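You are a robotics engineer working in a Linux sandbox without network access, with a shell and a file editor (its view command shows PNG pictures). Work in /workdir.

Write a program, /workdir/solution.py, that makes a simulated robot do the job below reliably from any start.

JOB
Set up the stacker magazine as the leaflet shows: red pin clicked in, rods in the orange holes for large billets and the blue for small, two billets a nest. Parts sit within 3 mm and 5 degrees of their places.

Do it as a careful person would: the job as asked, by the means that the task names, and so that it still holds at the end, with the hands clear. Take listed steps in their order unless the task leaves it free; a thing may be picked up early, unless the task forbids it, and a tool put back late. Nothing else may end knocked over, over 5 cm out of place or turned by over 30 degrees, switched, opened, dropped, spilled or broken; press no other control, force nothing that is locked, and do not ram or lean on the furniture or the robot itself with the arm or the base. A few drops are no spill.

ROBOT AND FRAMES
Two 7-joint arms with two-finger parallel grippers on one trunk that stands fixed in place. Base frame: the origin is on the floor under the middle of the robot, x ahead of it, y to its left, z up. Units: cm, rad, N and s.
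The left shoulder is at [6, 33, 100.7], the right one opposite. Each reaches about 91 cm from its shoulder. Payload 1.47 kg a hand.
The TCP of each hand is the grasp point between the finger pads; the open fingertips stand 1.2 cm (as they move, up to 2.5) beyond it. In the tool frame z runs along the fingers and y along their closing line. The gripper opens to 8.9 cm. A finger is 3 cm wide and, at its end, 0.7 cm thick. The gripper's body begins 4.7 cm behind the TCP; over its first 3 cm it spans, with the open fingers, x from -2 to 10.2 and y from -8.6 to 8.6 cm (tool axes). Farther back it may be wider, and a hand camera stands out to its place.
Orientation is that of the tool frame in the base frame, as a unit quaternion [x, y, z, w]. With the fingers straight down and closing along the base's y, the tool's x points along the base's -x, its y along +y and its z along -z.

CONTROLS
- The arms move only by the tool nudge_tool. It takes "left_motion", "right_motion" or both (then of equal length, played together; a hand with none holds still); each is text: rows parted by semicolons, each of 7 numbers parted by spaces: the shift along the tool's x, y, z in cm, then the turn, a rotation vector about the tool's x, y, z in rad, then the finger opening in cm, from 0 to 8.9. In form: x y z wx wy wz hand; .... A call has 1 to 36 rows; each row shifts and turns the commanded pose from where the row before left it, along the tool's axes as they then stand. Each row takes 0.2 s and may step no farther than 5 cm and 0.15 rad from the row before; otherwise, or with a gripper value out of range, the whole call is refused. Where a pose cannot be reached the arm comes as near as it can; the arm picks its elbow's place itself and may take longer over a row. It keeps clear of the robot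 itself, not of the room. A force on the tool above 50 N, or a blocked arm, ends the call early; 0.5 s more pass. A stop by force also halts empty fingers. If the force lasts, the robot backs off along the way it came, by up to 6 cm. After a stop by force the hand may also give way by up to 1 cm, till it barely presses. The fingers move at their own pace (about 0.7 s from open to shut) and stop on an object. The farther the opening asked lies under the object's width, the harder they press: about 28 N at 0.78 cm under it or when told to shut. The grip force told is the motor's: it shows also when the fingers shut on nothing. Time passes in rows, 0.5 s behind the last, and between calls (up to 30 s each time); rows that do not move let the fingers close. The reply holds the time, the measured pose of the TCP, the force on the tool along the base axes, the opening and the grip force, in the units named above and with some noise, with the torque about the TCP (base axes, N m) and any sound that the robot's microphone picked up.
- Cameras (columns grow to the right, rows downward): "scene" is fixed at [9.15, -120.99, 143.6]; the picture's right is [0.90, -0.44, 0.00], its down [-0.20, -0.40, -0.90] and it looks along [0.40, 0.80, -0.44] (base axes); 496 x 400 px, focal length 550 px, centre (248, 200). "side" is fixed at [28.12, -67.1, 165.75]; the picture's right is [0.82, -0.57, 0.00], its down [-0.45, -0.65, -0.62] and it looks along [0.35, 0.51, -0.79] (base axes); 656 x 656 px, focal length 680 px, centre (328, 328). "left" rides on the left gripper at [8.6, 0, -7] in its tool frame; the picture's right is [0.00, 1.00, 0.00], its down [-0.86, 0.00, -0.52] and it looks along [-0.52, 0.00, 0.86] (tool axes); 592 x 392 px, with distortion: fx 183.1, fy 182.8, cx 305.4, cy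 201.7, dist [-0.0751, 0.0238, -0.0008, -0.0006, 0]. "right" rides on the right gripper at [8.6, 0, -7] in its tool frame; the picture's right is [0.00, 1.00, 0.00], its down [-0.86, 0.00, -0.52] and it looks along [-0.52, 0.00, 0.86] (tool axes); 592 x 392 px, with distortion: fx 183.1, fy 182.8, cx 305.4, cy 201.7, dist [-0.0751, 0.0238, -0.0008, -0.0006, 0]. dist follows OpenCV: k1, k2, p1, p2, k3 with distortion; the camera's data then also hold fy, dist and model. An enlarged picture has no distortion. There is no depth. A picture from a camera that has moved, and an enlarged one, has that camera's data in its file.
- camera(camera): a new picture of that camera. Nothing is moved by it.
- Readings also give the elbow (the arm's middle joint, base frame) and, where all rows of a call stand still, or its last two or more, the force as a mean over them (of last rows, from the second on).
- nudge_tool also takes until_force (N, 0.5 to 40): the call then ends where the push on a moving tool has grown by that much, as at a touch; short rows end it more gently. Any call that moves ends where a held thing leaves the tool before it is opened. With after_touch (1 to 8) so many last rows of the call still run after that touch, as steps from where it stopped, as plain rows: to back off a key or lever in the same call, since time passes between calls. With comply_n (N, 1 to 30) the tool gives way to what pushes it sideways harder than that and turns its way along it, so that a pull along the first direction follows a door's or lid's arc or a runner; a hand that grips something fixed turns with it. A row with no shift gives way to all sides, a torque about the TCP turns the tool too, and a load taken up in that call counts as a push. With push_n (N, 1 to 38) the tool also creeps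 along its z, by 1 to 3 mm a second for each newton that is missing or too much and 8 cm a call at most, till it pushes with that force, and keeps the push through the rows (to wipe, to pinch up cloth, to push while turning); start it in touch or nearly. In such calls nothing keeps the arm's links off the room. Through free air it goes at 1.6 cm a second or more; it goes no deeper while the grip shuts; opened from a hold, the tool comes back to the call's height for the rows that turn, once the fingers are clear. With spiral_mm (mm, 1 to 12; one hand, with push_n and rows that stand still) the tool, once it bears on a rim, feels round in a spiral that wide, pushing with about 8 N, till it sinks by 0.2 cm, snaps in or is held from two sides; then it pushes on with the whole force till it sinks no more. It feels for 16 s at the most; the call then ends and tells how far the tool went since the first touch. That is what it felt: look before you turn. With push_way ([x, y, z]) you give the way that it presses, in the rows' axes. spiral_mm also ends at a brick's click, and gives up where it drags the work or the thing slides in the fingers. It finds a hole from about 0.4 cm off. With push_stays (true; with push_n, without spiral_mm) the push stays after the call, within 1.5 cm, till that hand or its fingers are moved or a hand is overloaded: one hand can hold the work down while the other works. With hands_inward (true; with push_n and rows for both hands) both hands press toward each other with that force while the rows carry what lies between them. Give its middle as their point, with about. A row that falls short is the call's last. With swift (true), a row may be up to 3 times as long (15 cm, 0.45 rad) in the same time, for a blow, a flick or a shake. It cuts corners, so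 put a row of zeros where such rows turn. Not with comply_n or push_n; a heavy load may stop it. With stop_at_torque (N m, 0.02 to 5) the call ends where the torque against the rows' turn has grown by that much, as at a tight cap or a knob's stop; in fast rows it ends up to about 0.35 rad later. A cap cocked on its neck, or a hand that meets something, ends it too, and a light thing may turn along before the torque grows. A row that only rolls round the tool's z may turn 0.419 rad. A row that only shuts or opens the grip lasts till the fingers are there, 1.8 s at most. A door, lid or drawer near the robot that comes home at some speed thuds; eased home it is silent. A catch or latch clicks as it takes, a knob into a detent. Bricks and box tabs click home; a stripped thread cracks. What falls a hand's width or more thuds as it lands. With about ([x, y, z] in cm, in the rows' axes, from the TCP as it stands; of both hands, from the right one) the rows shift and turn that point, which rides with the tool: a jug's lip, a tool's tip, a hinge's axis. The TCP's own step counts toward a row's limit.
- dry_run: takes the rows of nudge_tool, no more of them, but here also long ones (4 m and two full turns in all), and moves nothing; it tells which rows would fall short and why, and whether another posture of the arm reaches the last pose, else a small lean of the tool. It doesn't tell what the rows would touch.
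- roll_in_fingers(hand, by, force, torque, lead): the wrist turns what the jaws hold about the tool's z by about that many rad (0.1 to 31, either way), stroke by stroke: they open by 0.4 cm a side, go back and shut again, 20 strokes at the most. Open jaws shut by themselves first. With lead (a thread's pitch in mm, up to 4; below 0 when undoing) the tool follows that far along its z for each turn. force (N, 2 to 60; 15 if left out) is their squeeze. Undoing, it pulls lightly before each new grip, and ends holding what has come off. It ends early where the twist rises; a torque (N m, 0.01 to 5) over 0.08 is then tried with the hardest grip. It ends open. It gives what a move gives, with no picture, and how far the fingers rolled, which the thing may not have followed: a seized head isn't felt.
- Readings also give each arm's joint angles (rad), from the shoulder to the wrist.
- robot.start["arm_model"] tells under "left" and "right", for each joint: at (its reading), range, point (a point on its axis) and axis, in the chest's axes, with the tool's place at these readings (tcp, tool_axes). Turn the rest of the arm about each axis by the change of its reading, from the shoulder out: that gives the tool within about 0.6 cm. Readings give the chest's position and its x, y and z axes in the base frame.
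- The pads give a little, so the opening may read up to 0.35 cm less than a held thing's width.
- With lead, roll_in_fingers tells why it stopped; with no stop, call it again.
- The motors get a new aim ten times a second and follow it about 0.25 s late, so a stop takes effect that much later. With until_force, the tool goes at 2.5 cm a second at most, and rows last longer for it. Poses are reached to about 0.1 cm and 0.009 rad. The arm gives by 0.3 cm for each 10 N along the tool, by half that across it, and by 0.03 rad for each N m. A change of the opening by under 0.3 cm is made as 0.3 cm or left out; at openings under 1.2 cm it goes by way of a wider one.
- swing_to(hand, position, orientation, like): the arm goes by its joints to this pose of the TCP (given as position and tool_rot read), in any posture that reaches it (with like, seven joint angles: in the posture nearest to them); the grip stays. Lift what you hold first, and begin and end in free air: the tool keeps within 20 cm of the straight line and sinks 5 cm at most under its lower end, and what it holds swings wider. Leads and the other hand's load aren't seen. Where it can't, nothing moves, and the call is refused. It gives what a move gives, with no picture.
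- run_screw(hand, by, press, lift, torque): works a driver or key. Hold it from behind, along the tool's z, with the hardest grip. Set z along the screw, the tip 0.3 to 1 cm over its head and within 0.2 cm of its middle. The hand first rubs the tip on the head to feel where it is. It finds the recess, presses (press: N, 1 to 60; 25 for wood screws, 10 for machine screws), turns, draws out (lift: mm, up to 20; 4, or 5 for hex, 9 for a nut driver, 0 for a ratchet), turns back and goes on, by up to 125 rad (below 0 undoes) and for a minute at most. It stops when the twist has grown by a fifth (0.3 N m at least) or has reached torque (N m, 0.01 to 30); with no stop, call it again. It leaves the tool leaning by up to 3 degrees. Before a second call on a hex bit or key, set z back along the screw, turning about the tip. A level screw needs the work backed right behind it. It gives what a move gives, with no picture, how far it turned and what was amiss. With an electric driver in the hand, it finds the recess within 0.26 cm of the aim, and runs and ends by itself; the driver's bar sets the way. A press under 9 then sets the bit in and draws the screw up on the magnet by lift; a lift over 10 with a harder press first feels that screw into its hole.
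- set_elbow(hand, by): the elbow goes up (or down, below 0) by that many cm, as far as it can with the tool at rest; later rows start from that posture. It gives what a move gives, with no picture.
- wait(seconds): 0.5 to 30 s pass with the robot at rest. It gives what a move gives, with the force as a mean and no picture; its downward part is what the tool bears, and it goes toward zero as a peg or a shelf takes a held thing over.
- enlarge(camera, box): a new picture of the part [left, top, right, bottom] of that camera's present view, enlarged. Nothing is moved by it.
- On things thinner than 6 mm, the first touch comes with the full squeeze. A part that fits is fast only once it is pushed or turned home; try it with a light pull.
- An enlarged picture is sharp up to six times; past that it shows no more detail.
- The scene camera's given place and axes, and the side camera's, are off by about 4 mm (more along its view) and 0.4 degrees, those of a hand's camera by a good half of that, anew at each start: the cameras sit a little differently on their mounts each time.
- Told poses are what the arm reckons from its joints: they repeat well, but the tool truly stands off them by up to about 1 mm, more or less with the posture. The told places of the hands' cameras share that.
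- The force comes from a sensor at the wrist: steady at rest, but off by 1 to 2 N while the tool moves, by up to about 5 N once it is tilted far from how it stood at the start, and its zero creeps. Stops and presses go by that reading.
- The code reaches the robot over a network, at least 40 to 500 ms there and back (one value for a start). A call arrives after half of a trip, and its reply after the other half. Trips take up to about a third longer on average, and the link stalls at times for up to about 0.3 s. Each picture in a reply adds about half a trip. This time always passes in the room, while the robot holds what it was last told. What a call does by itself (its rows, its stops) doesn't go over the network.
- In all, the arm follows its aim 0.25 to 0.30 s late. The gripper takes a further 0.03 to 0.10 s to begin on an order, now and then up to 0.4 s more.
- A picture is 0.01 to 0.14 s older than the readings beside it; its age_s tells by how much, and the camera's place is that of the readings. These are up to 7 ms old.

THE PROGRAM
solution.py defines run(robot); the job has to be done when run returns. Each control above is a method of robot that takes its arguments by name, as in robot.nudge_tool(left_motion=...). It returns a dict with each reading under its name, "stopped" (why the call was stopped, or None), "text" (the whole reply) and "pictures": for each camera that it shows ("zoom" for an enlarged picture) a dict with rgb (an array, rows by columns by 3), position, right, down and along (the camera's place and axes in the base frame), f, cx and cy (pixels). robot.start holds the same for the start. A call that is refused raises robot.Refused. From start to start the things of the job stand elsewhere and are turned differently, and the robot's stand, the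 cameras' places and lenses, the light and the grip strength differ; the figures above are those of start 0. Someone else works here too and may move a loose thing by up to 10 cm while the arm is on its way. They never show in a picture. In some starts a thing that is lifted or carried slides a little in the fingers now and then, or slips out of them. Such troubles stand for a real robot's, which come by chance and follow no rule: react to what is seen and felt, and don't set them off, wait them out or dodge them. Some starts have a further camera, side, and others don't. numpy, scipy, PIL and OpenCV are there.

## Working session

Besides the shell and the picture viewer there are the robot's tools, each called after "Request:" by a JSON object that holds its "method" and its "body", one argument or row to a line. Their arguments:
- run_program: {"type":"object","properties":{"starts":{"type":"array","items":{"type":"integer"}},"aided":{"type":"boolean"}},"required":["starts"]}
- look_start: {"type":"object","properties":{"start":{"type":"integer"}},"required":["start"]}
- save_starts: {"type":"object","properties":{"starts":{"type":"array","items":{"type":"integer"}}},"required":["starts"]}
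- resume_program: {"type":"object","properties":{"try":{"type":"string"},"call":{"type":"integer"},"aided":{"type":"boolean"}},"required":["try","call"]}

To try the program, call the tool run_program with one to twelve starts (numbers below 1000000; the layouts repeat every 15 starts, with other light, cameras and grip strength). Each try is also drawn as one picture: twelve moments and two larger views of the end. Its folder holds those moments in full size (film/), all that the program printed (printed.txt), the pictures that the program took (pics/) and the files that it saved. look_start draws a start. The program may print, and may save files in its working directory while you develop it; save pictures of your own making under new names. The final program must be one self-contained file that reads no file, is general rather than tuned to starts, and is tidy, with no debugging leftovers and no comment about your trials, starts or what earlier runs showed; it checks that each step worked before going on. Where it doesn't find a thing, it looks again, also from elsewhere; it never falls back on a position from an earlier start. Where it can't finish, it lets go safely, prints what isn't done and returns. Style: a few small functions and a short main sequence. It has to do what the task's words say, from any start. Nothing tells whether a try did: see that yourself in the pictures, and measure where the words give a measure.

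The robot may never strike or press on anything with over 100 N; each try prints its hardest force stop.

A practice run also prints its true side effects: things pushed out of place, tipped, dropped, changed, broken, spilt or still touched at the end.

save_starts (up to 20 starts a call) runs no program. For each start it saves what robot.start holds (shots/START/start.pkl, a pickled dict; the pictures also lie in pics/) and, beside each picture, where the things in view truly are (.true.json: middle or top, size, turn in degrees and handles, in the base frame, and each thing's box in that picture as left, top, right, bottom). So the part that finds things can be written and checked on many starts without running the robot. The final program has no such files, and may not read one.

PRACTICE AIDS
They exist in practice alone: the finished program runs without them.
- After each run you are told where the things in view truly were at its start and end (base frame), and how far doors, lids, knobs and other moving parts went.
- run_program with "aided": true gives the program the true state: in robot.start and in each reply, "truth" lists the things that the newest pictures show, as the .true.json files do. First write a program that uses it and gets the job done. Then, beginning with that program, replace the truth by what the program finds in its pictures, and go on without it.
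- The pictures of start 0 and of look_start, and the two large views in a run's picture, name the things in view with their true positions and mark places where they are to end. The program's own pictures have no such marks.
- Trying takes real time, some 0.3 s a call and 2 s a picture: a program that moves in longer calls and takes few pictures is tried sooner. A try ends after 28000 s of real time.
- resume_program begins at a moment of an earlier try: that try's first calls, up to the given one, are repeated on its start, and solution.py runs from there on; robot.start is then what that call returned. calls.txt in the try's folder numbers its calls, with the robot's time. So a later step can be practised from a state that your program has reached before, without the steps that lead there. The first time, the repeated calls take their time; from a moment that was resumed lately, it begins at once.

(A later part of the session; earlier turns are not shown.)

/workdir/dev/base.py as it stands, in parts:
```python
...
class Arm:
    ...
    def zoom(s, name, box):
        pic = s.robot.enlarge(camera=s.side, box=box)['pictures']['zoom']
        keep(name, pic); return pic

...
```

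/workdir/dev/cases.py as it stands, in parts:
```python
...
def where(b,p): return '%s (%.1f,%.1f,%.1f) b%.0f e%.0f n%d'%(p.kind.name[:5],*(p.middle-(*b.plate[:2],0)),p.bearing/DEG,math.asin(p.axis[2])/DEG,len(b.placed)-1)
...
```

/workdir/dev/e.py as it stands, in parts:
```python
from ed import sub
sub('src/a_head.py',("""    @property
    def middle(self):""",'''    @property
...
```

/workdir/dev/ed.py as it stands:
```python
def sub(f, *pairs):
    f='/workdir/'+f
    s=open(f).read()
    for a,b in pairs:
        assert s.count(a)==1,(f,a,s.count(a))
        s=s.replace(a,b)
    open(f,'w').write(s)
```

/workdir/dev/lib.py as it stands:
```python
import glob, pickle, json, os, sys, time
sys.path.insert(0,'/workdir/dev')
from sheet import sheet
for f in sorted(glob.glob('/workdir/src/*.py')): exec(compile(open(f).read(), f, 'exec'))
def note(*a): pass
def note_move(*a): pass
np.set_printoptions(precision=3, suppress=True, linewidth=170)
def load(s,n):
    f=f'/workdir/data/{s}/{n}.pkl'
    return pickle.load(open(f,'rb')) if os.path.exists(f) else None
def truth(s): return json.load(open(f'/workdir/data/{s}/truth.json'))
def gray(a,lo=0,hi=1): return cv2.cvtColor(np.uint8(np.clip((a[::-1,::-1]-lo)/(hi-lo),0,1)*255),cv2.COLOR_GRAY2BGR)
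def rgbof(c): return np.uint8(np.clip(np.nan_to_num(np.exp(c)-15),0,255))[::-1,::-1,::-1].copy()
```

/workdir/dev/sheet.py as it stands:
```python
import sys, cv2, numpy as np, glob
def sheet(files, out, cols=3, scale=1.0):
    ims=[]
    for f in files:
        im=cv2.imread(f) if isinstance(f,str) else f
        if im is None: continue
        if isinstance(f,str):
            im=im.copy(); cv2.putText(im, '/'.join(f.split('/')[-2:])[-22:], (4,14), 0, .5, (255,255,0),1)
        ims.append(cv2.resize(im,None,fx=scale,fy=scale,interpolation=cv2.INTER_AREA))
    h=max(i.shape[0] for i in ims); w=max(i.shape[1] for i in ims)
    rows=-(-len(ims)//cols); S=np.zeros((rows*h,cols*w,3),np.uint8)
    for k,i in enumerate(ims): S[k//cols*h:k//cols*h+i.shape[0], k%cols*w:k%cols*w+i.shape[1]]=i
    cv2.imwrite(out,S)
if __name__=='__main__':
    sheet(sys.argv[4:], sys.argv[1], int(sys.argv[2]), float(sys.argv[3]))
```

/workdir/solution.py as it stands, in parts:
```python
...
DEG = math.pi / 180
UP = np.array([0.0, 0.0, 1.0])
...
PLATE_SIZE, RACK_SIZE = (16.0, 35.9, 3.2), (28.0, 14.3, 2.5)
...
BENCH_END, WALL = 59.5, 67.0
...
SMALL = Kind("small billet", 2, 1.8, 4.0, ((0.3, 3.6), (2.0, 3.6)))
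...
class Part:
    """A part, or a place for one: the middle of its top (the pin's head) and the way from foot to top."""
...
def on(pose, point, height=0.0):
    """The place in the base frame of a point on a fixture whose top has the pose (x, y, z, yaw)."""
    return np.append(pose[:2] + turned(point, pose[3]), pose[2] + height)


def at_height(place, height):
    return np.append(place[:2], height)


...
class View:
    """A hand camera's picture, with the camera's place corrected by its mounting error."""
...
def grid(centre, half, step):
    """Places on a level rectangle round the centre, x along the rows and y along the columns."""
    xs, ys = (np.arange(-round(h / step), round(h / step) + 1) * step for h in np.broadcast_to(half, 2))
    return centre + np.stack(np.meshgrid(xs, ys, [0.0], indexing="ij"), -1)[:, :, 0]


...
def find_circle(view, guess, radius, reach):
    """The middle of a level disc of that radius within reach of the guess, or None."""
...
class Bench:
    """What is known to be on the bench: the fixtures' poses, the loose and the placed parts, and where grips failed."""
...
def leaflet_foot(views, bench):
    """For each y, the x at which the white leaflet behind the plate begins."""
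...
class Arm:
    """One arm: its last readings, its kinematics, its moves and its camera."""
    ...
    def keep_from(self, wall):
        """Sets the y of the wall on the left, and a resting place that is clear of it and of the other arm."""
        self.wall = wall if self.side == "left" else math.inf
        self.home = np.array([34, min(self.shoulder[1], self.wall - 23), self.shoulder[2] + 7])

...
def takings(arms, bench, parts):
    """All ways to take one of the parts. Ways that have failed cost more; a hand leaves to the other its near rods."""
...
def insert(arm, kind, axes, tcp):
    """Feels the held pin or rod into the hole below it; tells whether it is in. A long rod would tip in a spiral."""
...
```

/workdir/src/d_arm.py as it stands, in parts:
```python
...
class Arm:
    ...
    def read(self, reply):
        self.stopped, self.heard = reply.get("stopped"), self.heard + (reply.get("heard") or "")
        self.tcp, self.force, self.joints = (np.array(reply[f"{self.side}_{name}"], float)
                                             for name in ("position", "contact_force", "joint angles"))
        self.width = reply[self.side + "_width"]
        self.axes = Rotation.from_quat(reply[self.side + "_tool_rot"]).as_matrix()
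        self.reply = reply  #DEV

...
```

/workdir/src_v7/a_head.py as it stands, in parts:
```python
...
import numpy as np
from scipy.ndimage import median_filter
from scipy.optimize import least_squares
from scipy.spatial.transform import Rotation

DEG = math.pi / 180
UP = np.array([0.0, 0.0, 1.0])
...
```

View /workdir/tmp/a.png

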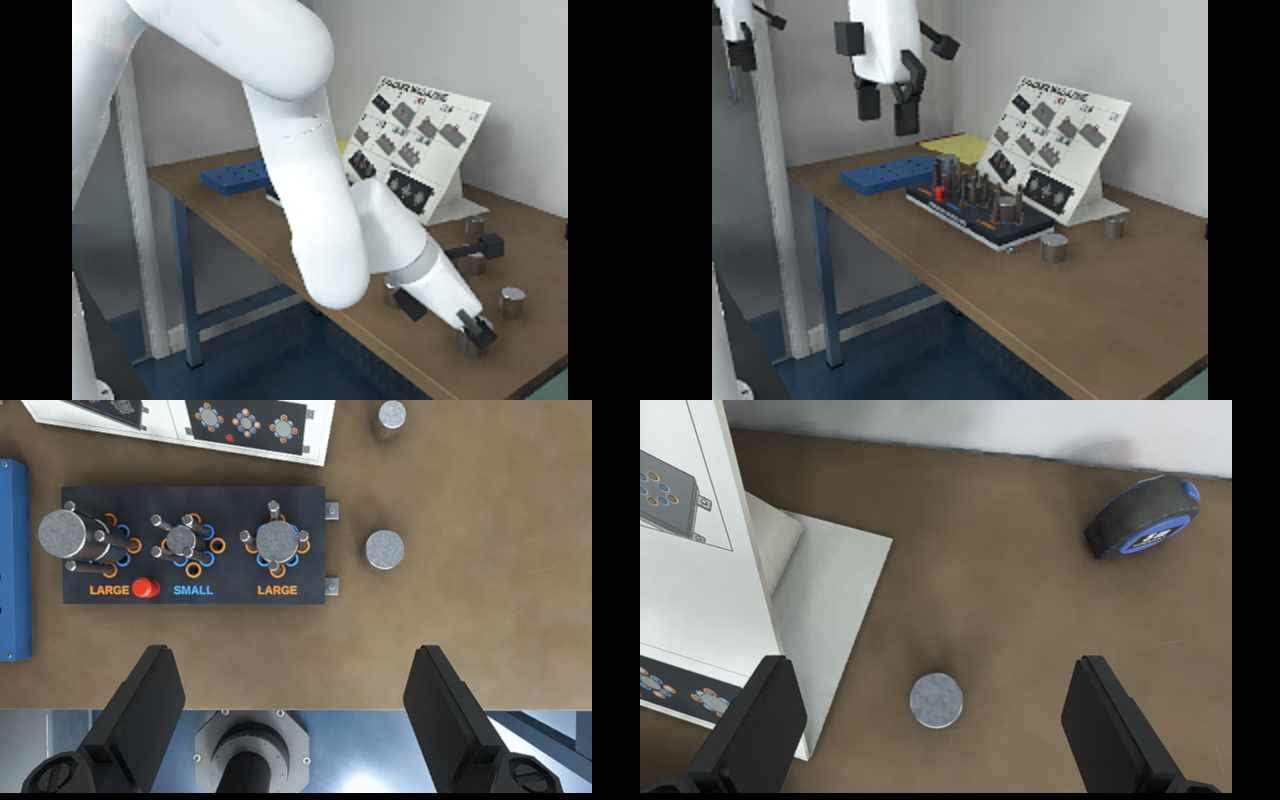

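```bash
cd /workdir && ls runs/030_start201/pics | grep png | head -24 | tr '\n' ' '; sed -n 1,30p dev/t6.py; python - <<'E'
import json,glob,numpy as np
for f in sorted(glob.glob('runs/030_start201/pics/*zoom.json'))[:18]:
    d=json.load(open(f)); print(f[-13:],d['position'],d['f'])
E
```

```text
000_left.png 000_right.png 000_scene.png 000_side.png 005_zoom.png 010_zoom.png 014_zoom.png 018_zoom.png 021_zoom.png 028_zoom.png 031_zoom.png 035_zoom.png 039_zoom.png 041_zoom.png 046_zoom.png 048_zoom.png 053_zoom.png 060_zoom.png 067_zoom.png 073_zoom.png 076_zoom.png 082_zoom.png 084_zoom.png 089_zoom.png from lib import *
def note_move(*a): pass
W=pickle.load(open('tmp/worlds.pkl','rb'))
class Rb: start=pickle.load(open('shots/0/start.pkl','rb'))
arms=[Arm(Rb,'left'),Arm(Rb,'right')]
def desc(m): return '%s t%.0f y%.0f c%.1f>t%.0f y%.0f c%.1f%s'%(m.arm.side[0],m.taking.tilt/DEG,m.taking.yaw/DEG,m.taking.cost,m.putting.tilt/DEG,m.putting.yaw/DEG,m.putting.cost,' r%.1f'%m.putting.rise if m.putting.rise else '')
pinonly='pin' in sys.argv
for s in map(int,[a for a in sys.argv[1:] if a!='pin']):
    w=W[s]; b=Bench(w['plate']); b.rack=w['rack']; b.leaflet=w['leaflet']
    for a in arms: a.keep_from(b.plate[1]+WALL)
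    b.loose=[Part(PIN,*w['pin'])]+[Part(ROD,on(b.rack,h,6.9),UP) for h in RACK_HOLES]+[Part(LARGE if 'large' in n else SMALL,q,UP) for n,q in w['billets']]
    t0=time.time(); out=[]; worst=0
    for g in list(places_to_fill(b,[LARGE,SMALL,LARGE]))[:1 if pinonly else 99]:
        for i in range(3):
            t1=time.time(); m=plan(arms,b,[p for p in b.loose if p.kind is g.kind],g); worst=max(worst,time.time()-t1)
            if m is None: out.append('FAIL '+g.kind.name); break
            b.forget(m.part); out.append(g.kind.name[0]+':'+desc(m)+('' if m.place is g else ' STAGE w%.1f %s %.0f'%(m.hold.width,m.place.top[:2].round(),m.place.bearing/DEG)))
            if m.place is g: b.placed.append(g); break
            b.loose.append(m.place)
    print(s,'rack %.0f'%b.rack[1],'%.0fs worst %.0f'%(time.time()-t0,worst),' | '.join(out if len(sys.argv)<4 else [o for o in out if o[0] in 'pF' or 'STAGE' in o]+[''.join(o[2] for o in out)]))
005_zoom.json [65.87, 18.91, 117.02] 290.7
010_zoom.json [65.95, -18.87, 116.96] 290.7
014_zoom.json [71.9, -14.61, 101.48] 339.2
018_zoom.json [70.14, -10.19, 102.6] 339.2
021_zoom.json [68.76, -5.95, 101.56] 339.2
028_zoom.json [67.74, -0.88, 101.53] 339.2
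031_zoom.json [69.66, 3.35, 102.58] 339.2
035_zoom.json [71.75, 7.49, 101.52] 339.2
039_zoom.json [65.94, 10.46, 117.02] 290.7
041_zoom.json [69.91, 36.41, 117.02] 290.7
046_zoom.json [66.01, -17.43, 117.12] 290.7
048_zoom.json [69.96, -43.51, 117.08] 290.7
053_zoom.json [74.35, 10.47, 101.36] 339.2
060_zoom.json [71.23, -3.5, 102.11] 339.2
067_zoom.json [74.39, -12.57, 101.38] 339.2
073_zoom.json [61.91, 46.23, 95.59] 339.2
076_zoom.json [61.81, 46.17, 85.69] 339.2
082_zoom.json [65.9, 10.38, 117.07] 290.7
```

```bash
cd /workdir && cat dev/lib.py | head -30; cat > dev/t50.py <<'E'
import sys; sys.path.insert(0,'/workdir')
import json,pickle,numpy as np,time
from PIL import Image
import solution as S
from solution import *
def shot(run,n):
    d={k:np.array(v) if isinstance(v,list) else v for k,v in json.load(open(f'runs/{run}/pics/{n:03d}_zoom.json')).items()}
    d['rgb']=np.array(Image.open(f'runs/{run}/pics/{n:03d}_zoom.png').convert('RGB')); return d
run='030_start201'
b=Bench(np.array([72,-3.5,77.2,0.]))
views=[View(shot(run,n),np.zeros(6)) for n in (39,41,46,48)]
b.leaflet=leaflet_foot(views,b)
print([(round(y,1),round(x,1)) for y,x in zip(*b.leaflet)][::3])
v=View(shot(run,525),np.zeros(6))
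c=find_circle(v,np.array([88,-31,78.]),1.8,3); print(c)
class Rb: start=pickle.load(open('shots/0/start.pkl','rb'))
arms=[Arm(Rb,'left'),Arm(Rb,'right')]
b.rack=np.array([70,29,76.5,np.pi/2])
for a in arms: a.keep_from(b.plate[1]+WALL)
p=Part(SMALL,c,UP); b.loose=[p]
for lee in (0,.15,.3,.45,.6):
    b.leeway=lee
    print(lee,[(m.arm.side,round(m.taking.yaw/DEG),round(m.taking.tilt/DEG),round(m.cost,1)) for m in takings(arms,b,[p])])
E
python dev/t50.py
```

```text
import glob, pickle, json, os, sys, time
sys.path.insert(0,'/workdir/dev')
from sheet import sheet
for f in sorted(glob.glob('/workdir/src/*.py')): exec(compile(open(f).read(), f, 'exec'))
def note(*a): pass
def note_move(*a): pass
np.set_printoptions(precision=3, suppress=True, linewidth=170)
def load(s,n):
    f=f'/workdir/data/{s}/{n}.pkl'
    return pickle.load(open(f,'rb')) if os.path.exists(f) else None
def truth(s): return json.load(open(f'/workdir/data/{s}/truth.json'))
def gray(a,lo=0,hi=1): return cv2.cvtColor(np.uint8(np.clip((a[::-1,::-1]-lo)/(hi-lo),0,1)*255),cv2.COLOR_GRAY2BGR)
def rgbof(c): return np.uint8(np.clip(np.nan_to_num(np.exp(c)-15),0,255))[::-1,::-1,::-1].copy()
[(np.float64(-48.5), np.float64(1000.0)), (np.float64(-47.0), np.float64(1000.0)), (np.float64(-45.5), np.float64(1000.0)), (np.float64(-44.0), np.float64(1000.0)), (np.float64(-42.5), np.float64(1000.0)), (np.float64(-41.0), np.float64(1000.0)), (np.float64(-39.5), np.float64(1000.0)), (np.float64(-38.0), np.float64(1000.0)), (np.float64(-36.5), np.float64(1000.0)), (np.float64(-35.0), np.float64(1000.0)), (np.float64(-33.5), np.float64(1000.0)), (np.float64(-32.0), np.float64(90.5)), (np.float64(-30.5), np.float64(90.0)), (np.float64(-29.0), np.float64(90.0)), (np.float64(-27.5), np.float64(89.5)), (np.float64(-26.0), np.float64(89.0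)), (np.float64(-24.5), np.float64(87.5)), (np.float64(-23.0), np.float64(85.5)), (np.float64(-21.5), np.float64(85.0)), (np.float64(-20.0), np.float64(85.0)), (np.float64(-18.5), np.float64(85.0)), (np.float64(-17.0), np.float64(85.0)), (np.float64(-15.5), np.float64(85.0)), (np.float64(-14.0), np.float64(85.5)), (np.float64(-12.5), np.float64(85.5)), (np.float64(-11.0), np.float64(86.0)), (np.float64(-9.5), np.float64(86.0)), (np.float64(-8.0), np.float64(86.5)), (np.float64(-6.5), np.float64(86.5)), (np.float64(-5.0), np.float64(86.5)), (np.float64(-3.5), np.float64(87.0)), (np.float64(-2.0), np.float64(87.0)), (np.float64(-0.5), np.float64(87.5)), (np.float64(1.0), np.float64(87.5)), (np.float64(2.5), np.float64(88.0)), (np.float64(4.0), np.float64(88.0)), (np.float64(5.5), np.float64(88.5)), (np.float64(7.0), np.float64(88.5)), (np.float64(8.5), np.float64(89.0)), (np.float64(10.0), np.float64(89.0)), (np.float64(11.5), np.float64(89.0)), (np.float64(13.0), np.float64(89.5)), (np.float64(14.5), np.float64(89.5)), (np.float64(16.0), np.float64(90.0)), (np.float64(17.5), np.float64(90.0)), (np.float64(19.0), np.float64(90.5)), (np.float64(20.5), np.float64(91.0)), (np.float64(22.0), np.float64(93.0)), (np.float64(23.5), np.float64(1000.0)), (np.float64(25.0), np.float64(1000.0)), (np.float64(26.5), np.float64(1000.0)), (np.float64(28.0), np.float64(1000.0)), (np.float64(29.5), np.float64(1000.0)), (np.float64(31.0), np.float64(1000.0)), (np.float64(32.5), np.float64(1000.0)), (np.float64(34.0), np.float64(1000.0)), (np.float64(35.5), np.float64(1000.0)), (np.float64(37.0), np.float64(1000.0)), (np.float64(38.5), np.float64(1000.0)), (np.float64(40.0), np.float64(1000.0)), (np.float64(41.5), np.float64(1000.0))]
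[ 89.25970728 -30.19583786  78.        ]
0 []
0.15 []
0.3 []
0.45 []
0.6 [('right', 8, 50, np.float64(10.7))]
```

```bash
cd /workdir && ls data | tr '\n' ' '; ls data/21 | tr '\n' ' '; cat dev/ed.py; grep -n -B2 -A16 "def leaflet_foot" src/c_world.py; ls runs | grep -E "^0(2[7-9]|30)" | tr '\n' ' '; cat dev/sheet.py
```

```text
15 16 17 18 19 20 21 22 23 24 25 26 27 28 29 B0.pkl B0.png B1.pkl B1.png B2.pkl B2.png B3.pkl B3.png FL.pkl FL.png FR.pkl FR.png K0.pkl K0.png K1.pkl K1.png K2.pkl K2.png L0.pkl L0.png L1.pkl L1.png L2.pkl L2.png R0.pkl R0.png R1.pkl R1.png R2.pkl R2.png SL.pkl SL.png SR.pkl SR.png calls.txt film film.png log.txt pics printed.txt solution.py truth.json def sub(f, *pairs):
    f='/workdir/'+f
    s=open(f).read()
    for a,b in pairs:
        assert s.count(a)==1,(f,a,s.count(a))
        s=s.replace(a,b)
    open(f,'w').write(s)
86-
87-
88:def leaflet_foot(views, bench):
89-    """For each y, the x at which the white leaflet behind the plate begins."""
90-    places = grid(on(bench.plate, (22, 0), -PLATE_SIZE[2]), (14, 45), 0.5)
91-    white = np.zeros(places.shape[:2], np.uint8)
92-    for view in views:
93-        plain = np.nanmedian(view.colours(grid(view.origin * (1, 1, 0) + bench.height * UP, 18, 1)).min(-1))
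94-        white |= view.colours(places).min(-1) > plain + 0.45
95-    _, labels, stats, _ = cv2.connectedComponentsWithStats(white)
96-    behind_plate = np.bincount(labels[:, 60:-60].ravel(), minlength=len(stats))
97-    behind_plate[0] = 0
98-    white = (labels == behind_plate.argmax()) & (behind_plate.max() > 50)
99-    foot = np.where(white.any(0), places[white.argmax(0), 0, 0], 1e3)
100-    return places[0, :, 1], median_filter(foot, 25)
101-
102-
103-def redness(colours):
104-    """Red less green, for its brightness: about 0.1 on the bench and 0.6 on the pin."""
027_start100 027_start101 027_start102 027_start103 027_start104 027_start105 027_start106 027_start107 027_start108 027_start109 028_start110 028_start111 028_start112 028_start113 028_start114 028_start115 028_start116 028_start117 028_start118 028_start119 028_start120 028_start121 029_start122 029_start125 029_start127 029_start128 029_start129 029_start130 029_start134 029_start136 029_start140 029_start155 030_start200 030_start201 030_start202 030_start203 030_start204 030_start205 030_start206 030_start207 030_start208 030_start209 030_start210 030_start211 import sys, cv2, numpy as np, glob
def sheet(files, out, cols=3, scale=1.0):
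    ims=[]
    for f in files:
        im=cv2.imread(f) if isinstance(f,str) else f
        if im is None: continue
        if isinstance(f,str):
            im=im.copy(); cv2.putText(im, '/'.join(f.split('/')[-2:])[-22:], (4,14), 0, .5, (255,255,0),1)
        ims.append(cv2.resize(im,None,fx=scale,fy=scale,interpolation=cv2.INTER_AREA))
    h=max(i.shape[0] for i in ims); w=max(i.shape[1] for i in ims)
    rows=-(-len(ims)//cols); S=np.zeros((rows*h,cols*w,3),np.uint8)
    for k,i in enumerate(ims): S[k//cols*h:k//cols*h+i.shape[0], k%cols*w:k%cols*w+i.shape[1]]=i
    cv2.imwrite(out,S)
if __name__=='__main__':
    sheet(sys.argv[4:], sys.argv[1], int(sys.argv[2]), float(sys.argv[3]))
```

```bash
cd /workdir && cat > dev/t51.py <<'E'
import sys; sys.path.insert(0,'/workdir'); sys.path.insert(0,'/workdir/dev')
import json,pickle,glob,numpy as np,time,re
from PIL import Image
from sheet import sheet
from solution import *
import solution as S
def shot(f):
    d={k:np.array(v) if isinstance(v,list) else v for k,v in json.load(open(f)).items()}
    d['rgb']=np.array(Image.open(f[:-4]+'png').convert('RGB')); return d
RACK={5:29,6:29,7:44,8:14,9:24,10:24,11:24,12:34,13:19,14:29,0:24,1:24}
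def new_foot(views, bench, dbg):
    places = grid(on(bench.plate, (22, 0), -PLATE_SIZE[2]), (14, 45), 0.5)
    white, bare = np.zeros((2, *places.shape[:2]), bool)
    for view in views:
        plain = np.nanmedian(view.colours(grid(at_height(view.origin, bench.height), 18, 1)), (0, 1))
        colours = view.colours(places)
        white |= colours.min(-1) > plain.min() + 0.45
        d = colours - plain
        bare |= (np.abs(d.mean(-1)) < 0.35) & (np.ptp(d, axis=-1) < 0.15)
    _, labels, stats, _ = cv2.connectedComponentsWithStats(np.uint8(white))
    behind_plate = np.bincount(labels[:, 60:-60].ravel(), minlength=len(stats))
    behind_plate[0] = 0
    white = (labels == behind_plate.argmax()) & (behind_plate.max() > 50)
    dbg+= [white.copy(), bare]
    white &= ~bare
    foot = np.where(white.any(0), places[white.argmax(0), 0, 0], 1e3)
    return places[0, :, 1], median_filter(foot, 25)
ims=[]
for run in sys.argv[1:]:
    fs=sorted(glob.glob(f'runs/{run}/pics/*zoom.json'))
    wide=[s for s in map(shot,fs[:14]) if s['f']<300]
    wide=[s for s in wide[2:6]]
    mid=(wide[0]['position'][1]+wide[2]['position'][1])/2 if wide[0]['position'][1]*1>wide[2]['position'][1] or True else 0
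    b=Bench(np.array([72,round(mid*2)/2,77.2,0.]))
    views=[View(s,np.zeros(6)) for s in wide]
    old=leaflet_foot(views,b); dbg=[]; new=new_foot(views,b,dbg)
    places = grid(on(b.plate, (22, 0), -PLATE_SIZE[2]), (14, 45), 0.125)
    cols=np.array([v.colours(places) for v in views])
    import warnings; warnings.simplefilter('ignore')
    im=np.uint8(np.clip(np.nan_to_num(np.exp(np.nanmean(cols,0))-15),0,255))[:,:,::-1].copy()
    w,bare=(cv2.resize(np.uint8(a),im.shape[1::-1],interpolation=cv2.INTER_NEAREST)>0 for a in dbg)
    im[w&bare]=im[w&bare]*0.5+(0,100,0)
    for (ys,xs),c in ((old,(0,0,255)),(new,(0,255,255))):
        for y,x in zip(ys,xs):
            if x<200: cv2.circle(im,(int((y-places[0,0,1])/0.125),int((x-places[0,0,0])/0.125)),2 if c[1]==0 else 1,c,-1)
    im=im[::-1,::-1].copy(); cv2.putText(im,run+' %.1f'%b.plate[1],(4,220),0,.5,(255,255,0),1); ims.append(im)
sheet(ims,'tmp/a.png',2,1.0)
E
python dev/t51.py $(ls runs | grep ^030)
```

```text
(no output)
```

View /workdir/tmp/a.png

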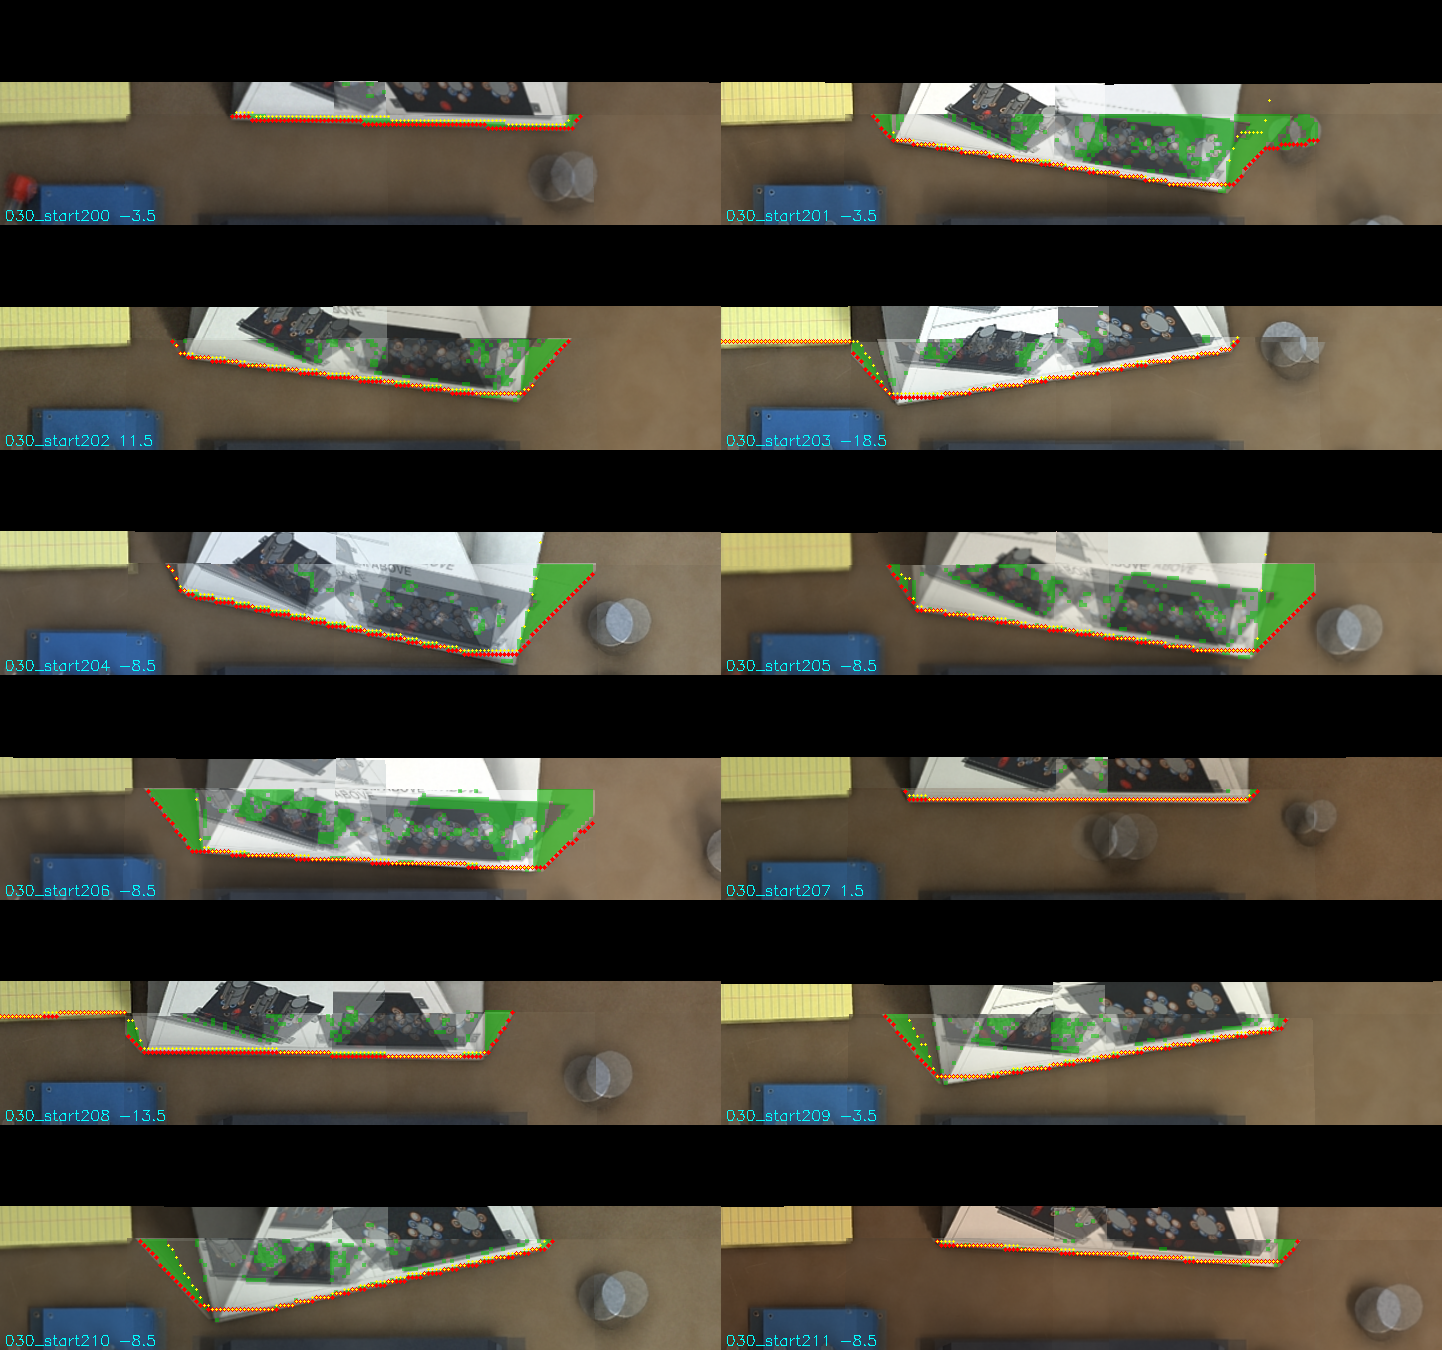

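```bash
cd /workdir && python - <<'E'
import sys; sys.path.insert(0,'dev')
from ed import sub
sub('src/c_world.py',('''    """For each y, the x at which the white leaflet behind the plate begins."""
    places = grid(on(bench.plate, (22, 0), -PLATE_SIZE[2]), (14, 45), 0.5)
    white = np.zeros(places.shape[:2], np.uint8)
    for view in views:
        plain = np.nanmedian(view.colours(grid(view.origin * (1, 1, 0) + bench.height * UP, 18, 1)).min(-1))
        white |= view.colours(places).min(-1) > plain + 0.45
''','''    """For each y, the x at which the white leaflet behind the plate begins: not where any view shows bare bench."""
    places = grid(on(bench.plate, (22, 0), -PLATE_SIZE[2]), (14, 45), 0.5)
    white, bare = np.zeros((2, *places.shape[:2]), np.uint8)
    for view in views:
        plain = np.nanmedian(view.colours(grid(at_height(view.origin, bench.height), 18, 1)), (0, 1))
        colours = view.colours(places)
        white |= colours.min(-1) > plain.min() + 0.45
        bare |= (np.abs(np.mean(colours - plain, -1)) < 0.35) & (np.ptp(colours - plain, axis=-1) < 0.15)
'''),('''    white = (labels == behind_plate.argmax()) & (behind_plate.max() > 50)
''','''    white = (labels == behind_plate.argmax()) & (behind_plate.max() > 50) & (cv2.erode(bare, None) == 0)
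'''),('median_filter(foot, 25)','minimum_filter(median_filter(foot, 25), 5)'))
sub('src/a_head.py',('import median_filter','import median_filter, minimum_filter'))
s=open('dev/t51.py').read()
s=s.replace("old=leaflet_foot(views,b); dbg=[]; new=new_foot(views,b,dbg)","old=leaflet_foot(views,b); dbg=[]; new_foot(views,b,dbg); new=L.leaflet_foot(views,b)").replace("import solution as S","import lib as L").replace("im[w&bare]=im[w&bare]*0.5+(0,100,0)","").replace("ims.append(im)","ims.append(im[70:])").replace("'tmp/a.png',2,1.0","'tmp/a.png',3,0.8")
open('dev/t51.py','w').write(s)
E
python dev/t51.py $(ls runs | grep -E "^0(28|29|30)")
```

```text
(no output)
```

View /workdir/tmp/a.png

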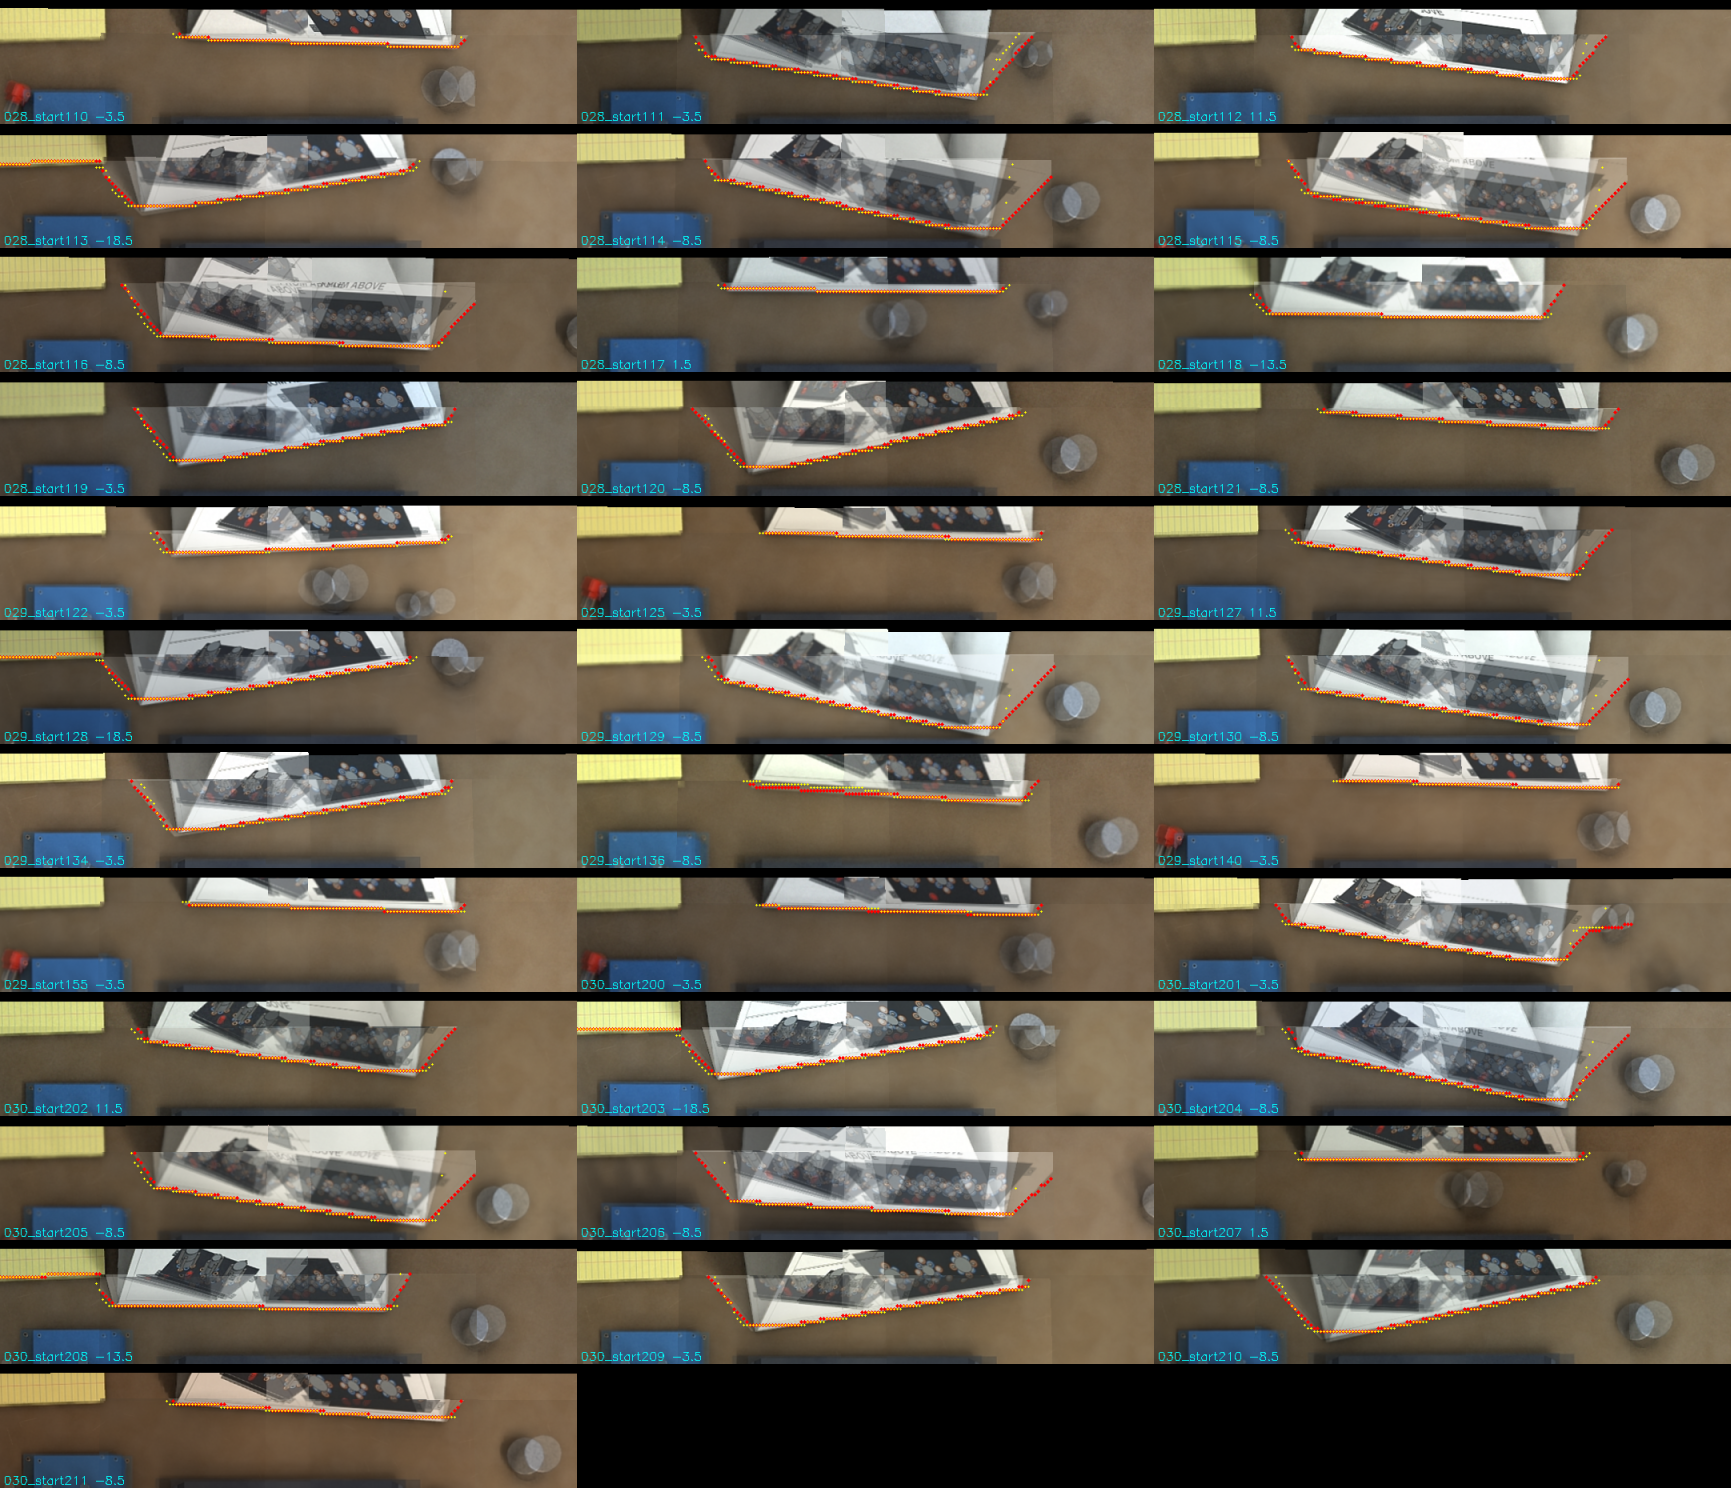

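```bash
cd /workdir && cp src_v7/c_world.py src/c_world.py && python - <<'E'
import sys; sys.path.insert(0,'dev')
from ed import sub
sub('src/c_world.py',('''    """For each y, the x at which the white leaflet behind the plate begins."""
''','''    """For each y, the x at which the white leaflet behind the plate begins: on a line, and far off past its ends."""
'''),('view.origin * (1, 1, 0) + bench.height * UP','at_height(view.origin, bench.height)'),
('''    foot = np.where(white.any(0), places[white.argmax(0), 0, 0], 1e3)
    return places[0, :, 1], median_filter(foot, 25)
''','''    ys, foot = places[0, :, 1], np.where(white.any(0), places[white.argmax(0), 0, 0], 1e3)
    line = np.polyval(siegelslopes(foot[60:-60], ys[60:-60]), ys)
    stretches, _ = label(median_filter(foot, 9) < line + 1.2)
    along = (stretches > 0) & np.isin(stretches, stretches[60:-60])
    return ys, minimum_filter(np.where(along, line, 1e3), 5)
'''))
sub('src/a_head.py',('import median_filter, minimum_filter','import label, median_filter, minimum_filter'),
('from scipy.spatial.transform import Rotation\n','from scipy.spatial.transform import Rotation\nfrom scipy.stats import siegelslopes\n'))
E
grep -n -w "label" src/*.py | head; python dev/t51.py $(ls runs | grep -E "^0(28|29|30)")
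```

```text
src/a_head.py:12:from scipy.ndimage import label, median_filter, minimum_filter
src/c_world.py:101:    stretches, _ = label(median_filter(foot, 9) < line + 1.2)
src/f_find.py:155:    """The billets that a nest is for: its label is orange for large and blue for small."""
src/f_find.py:158:    note('label', warmth.mean())  #DEV
```

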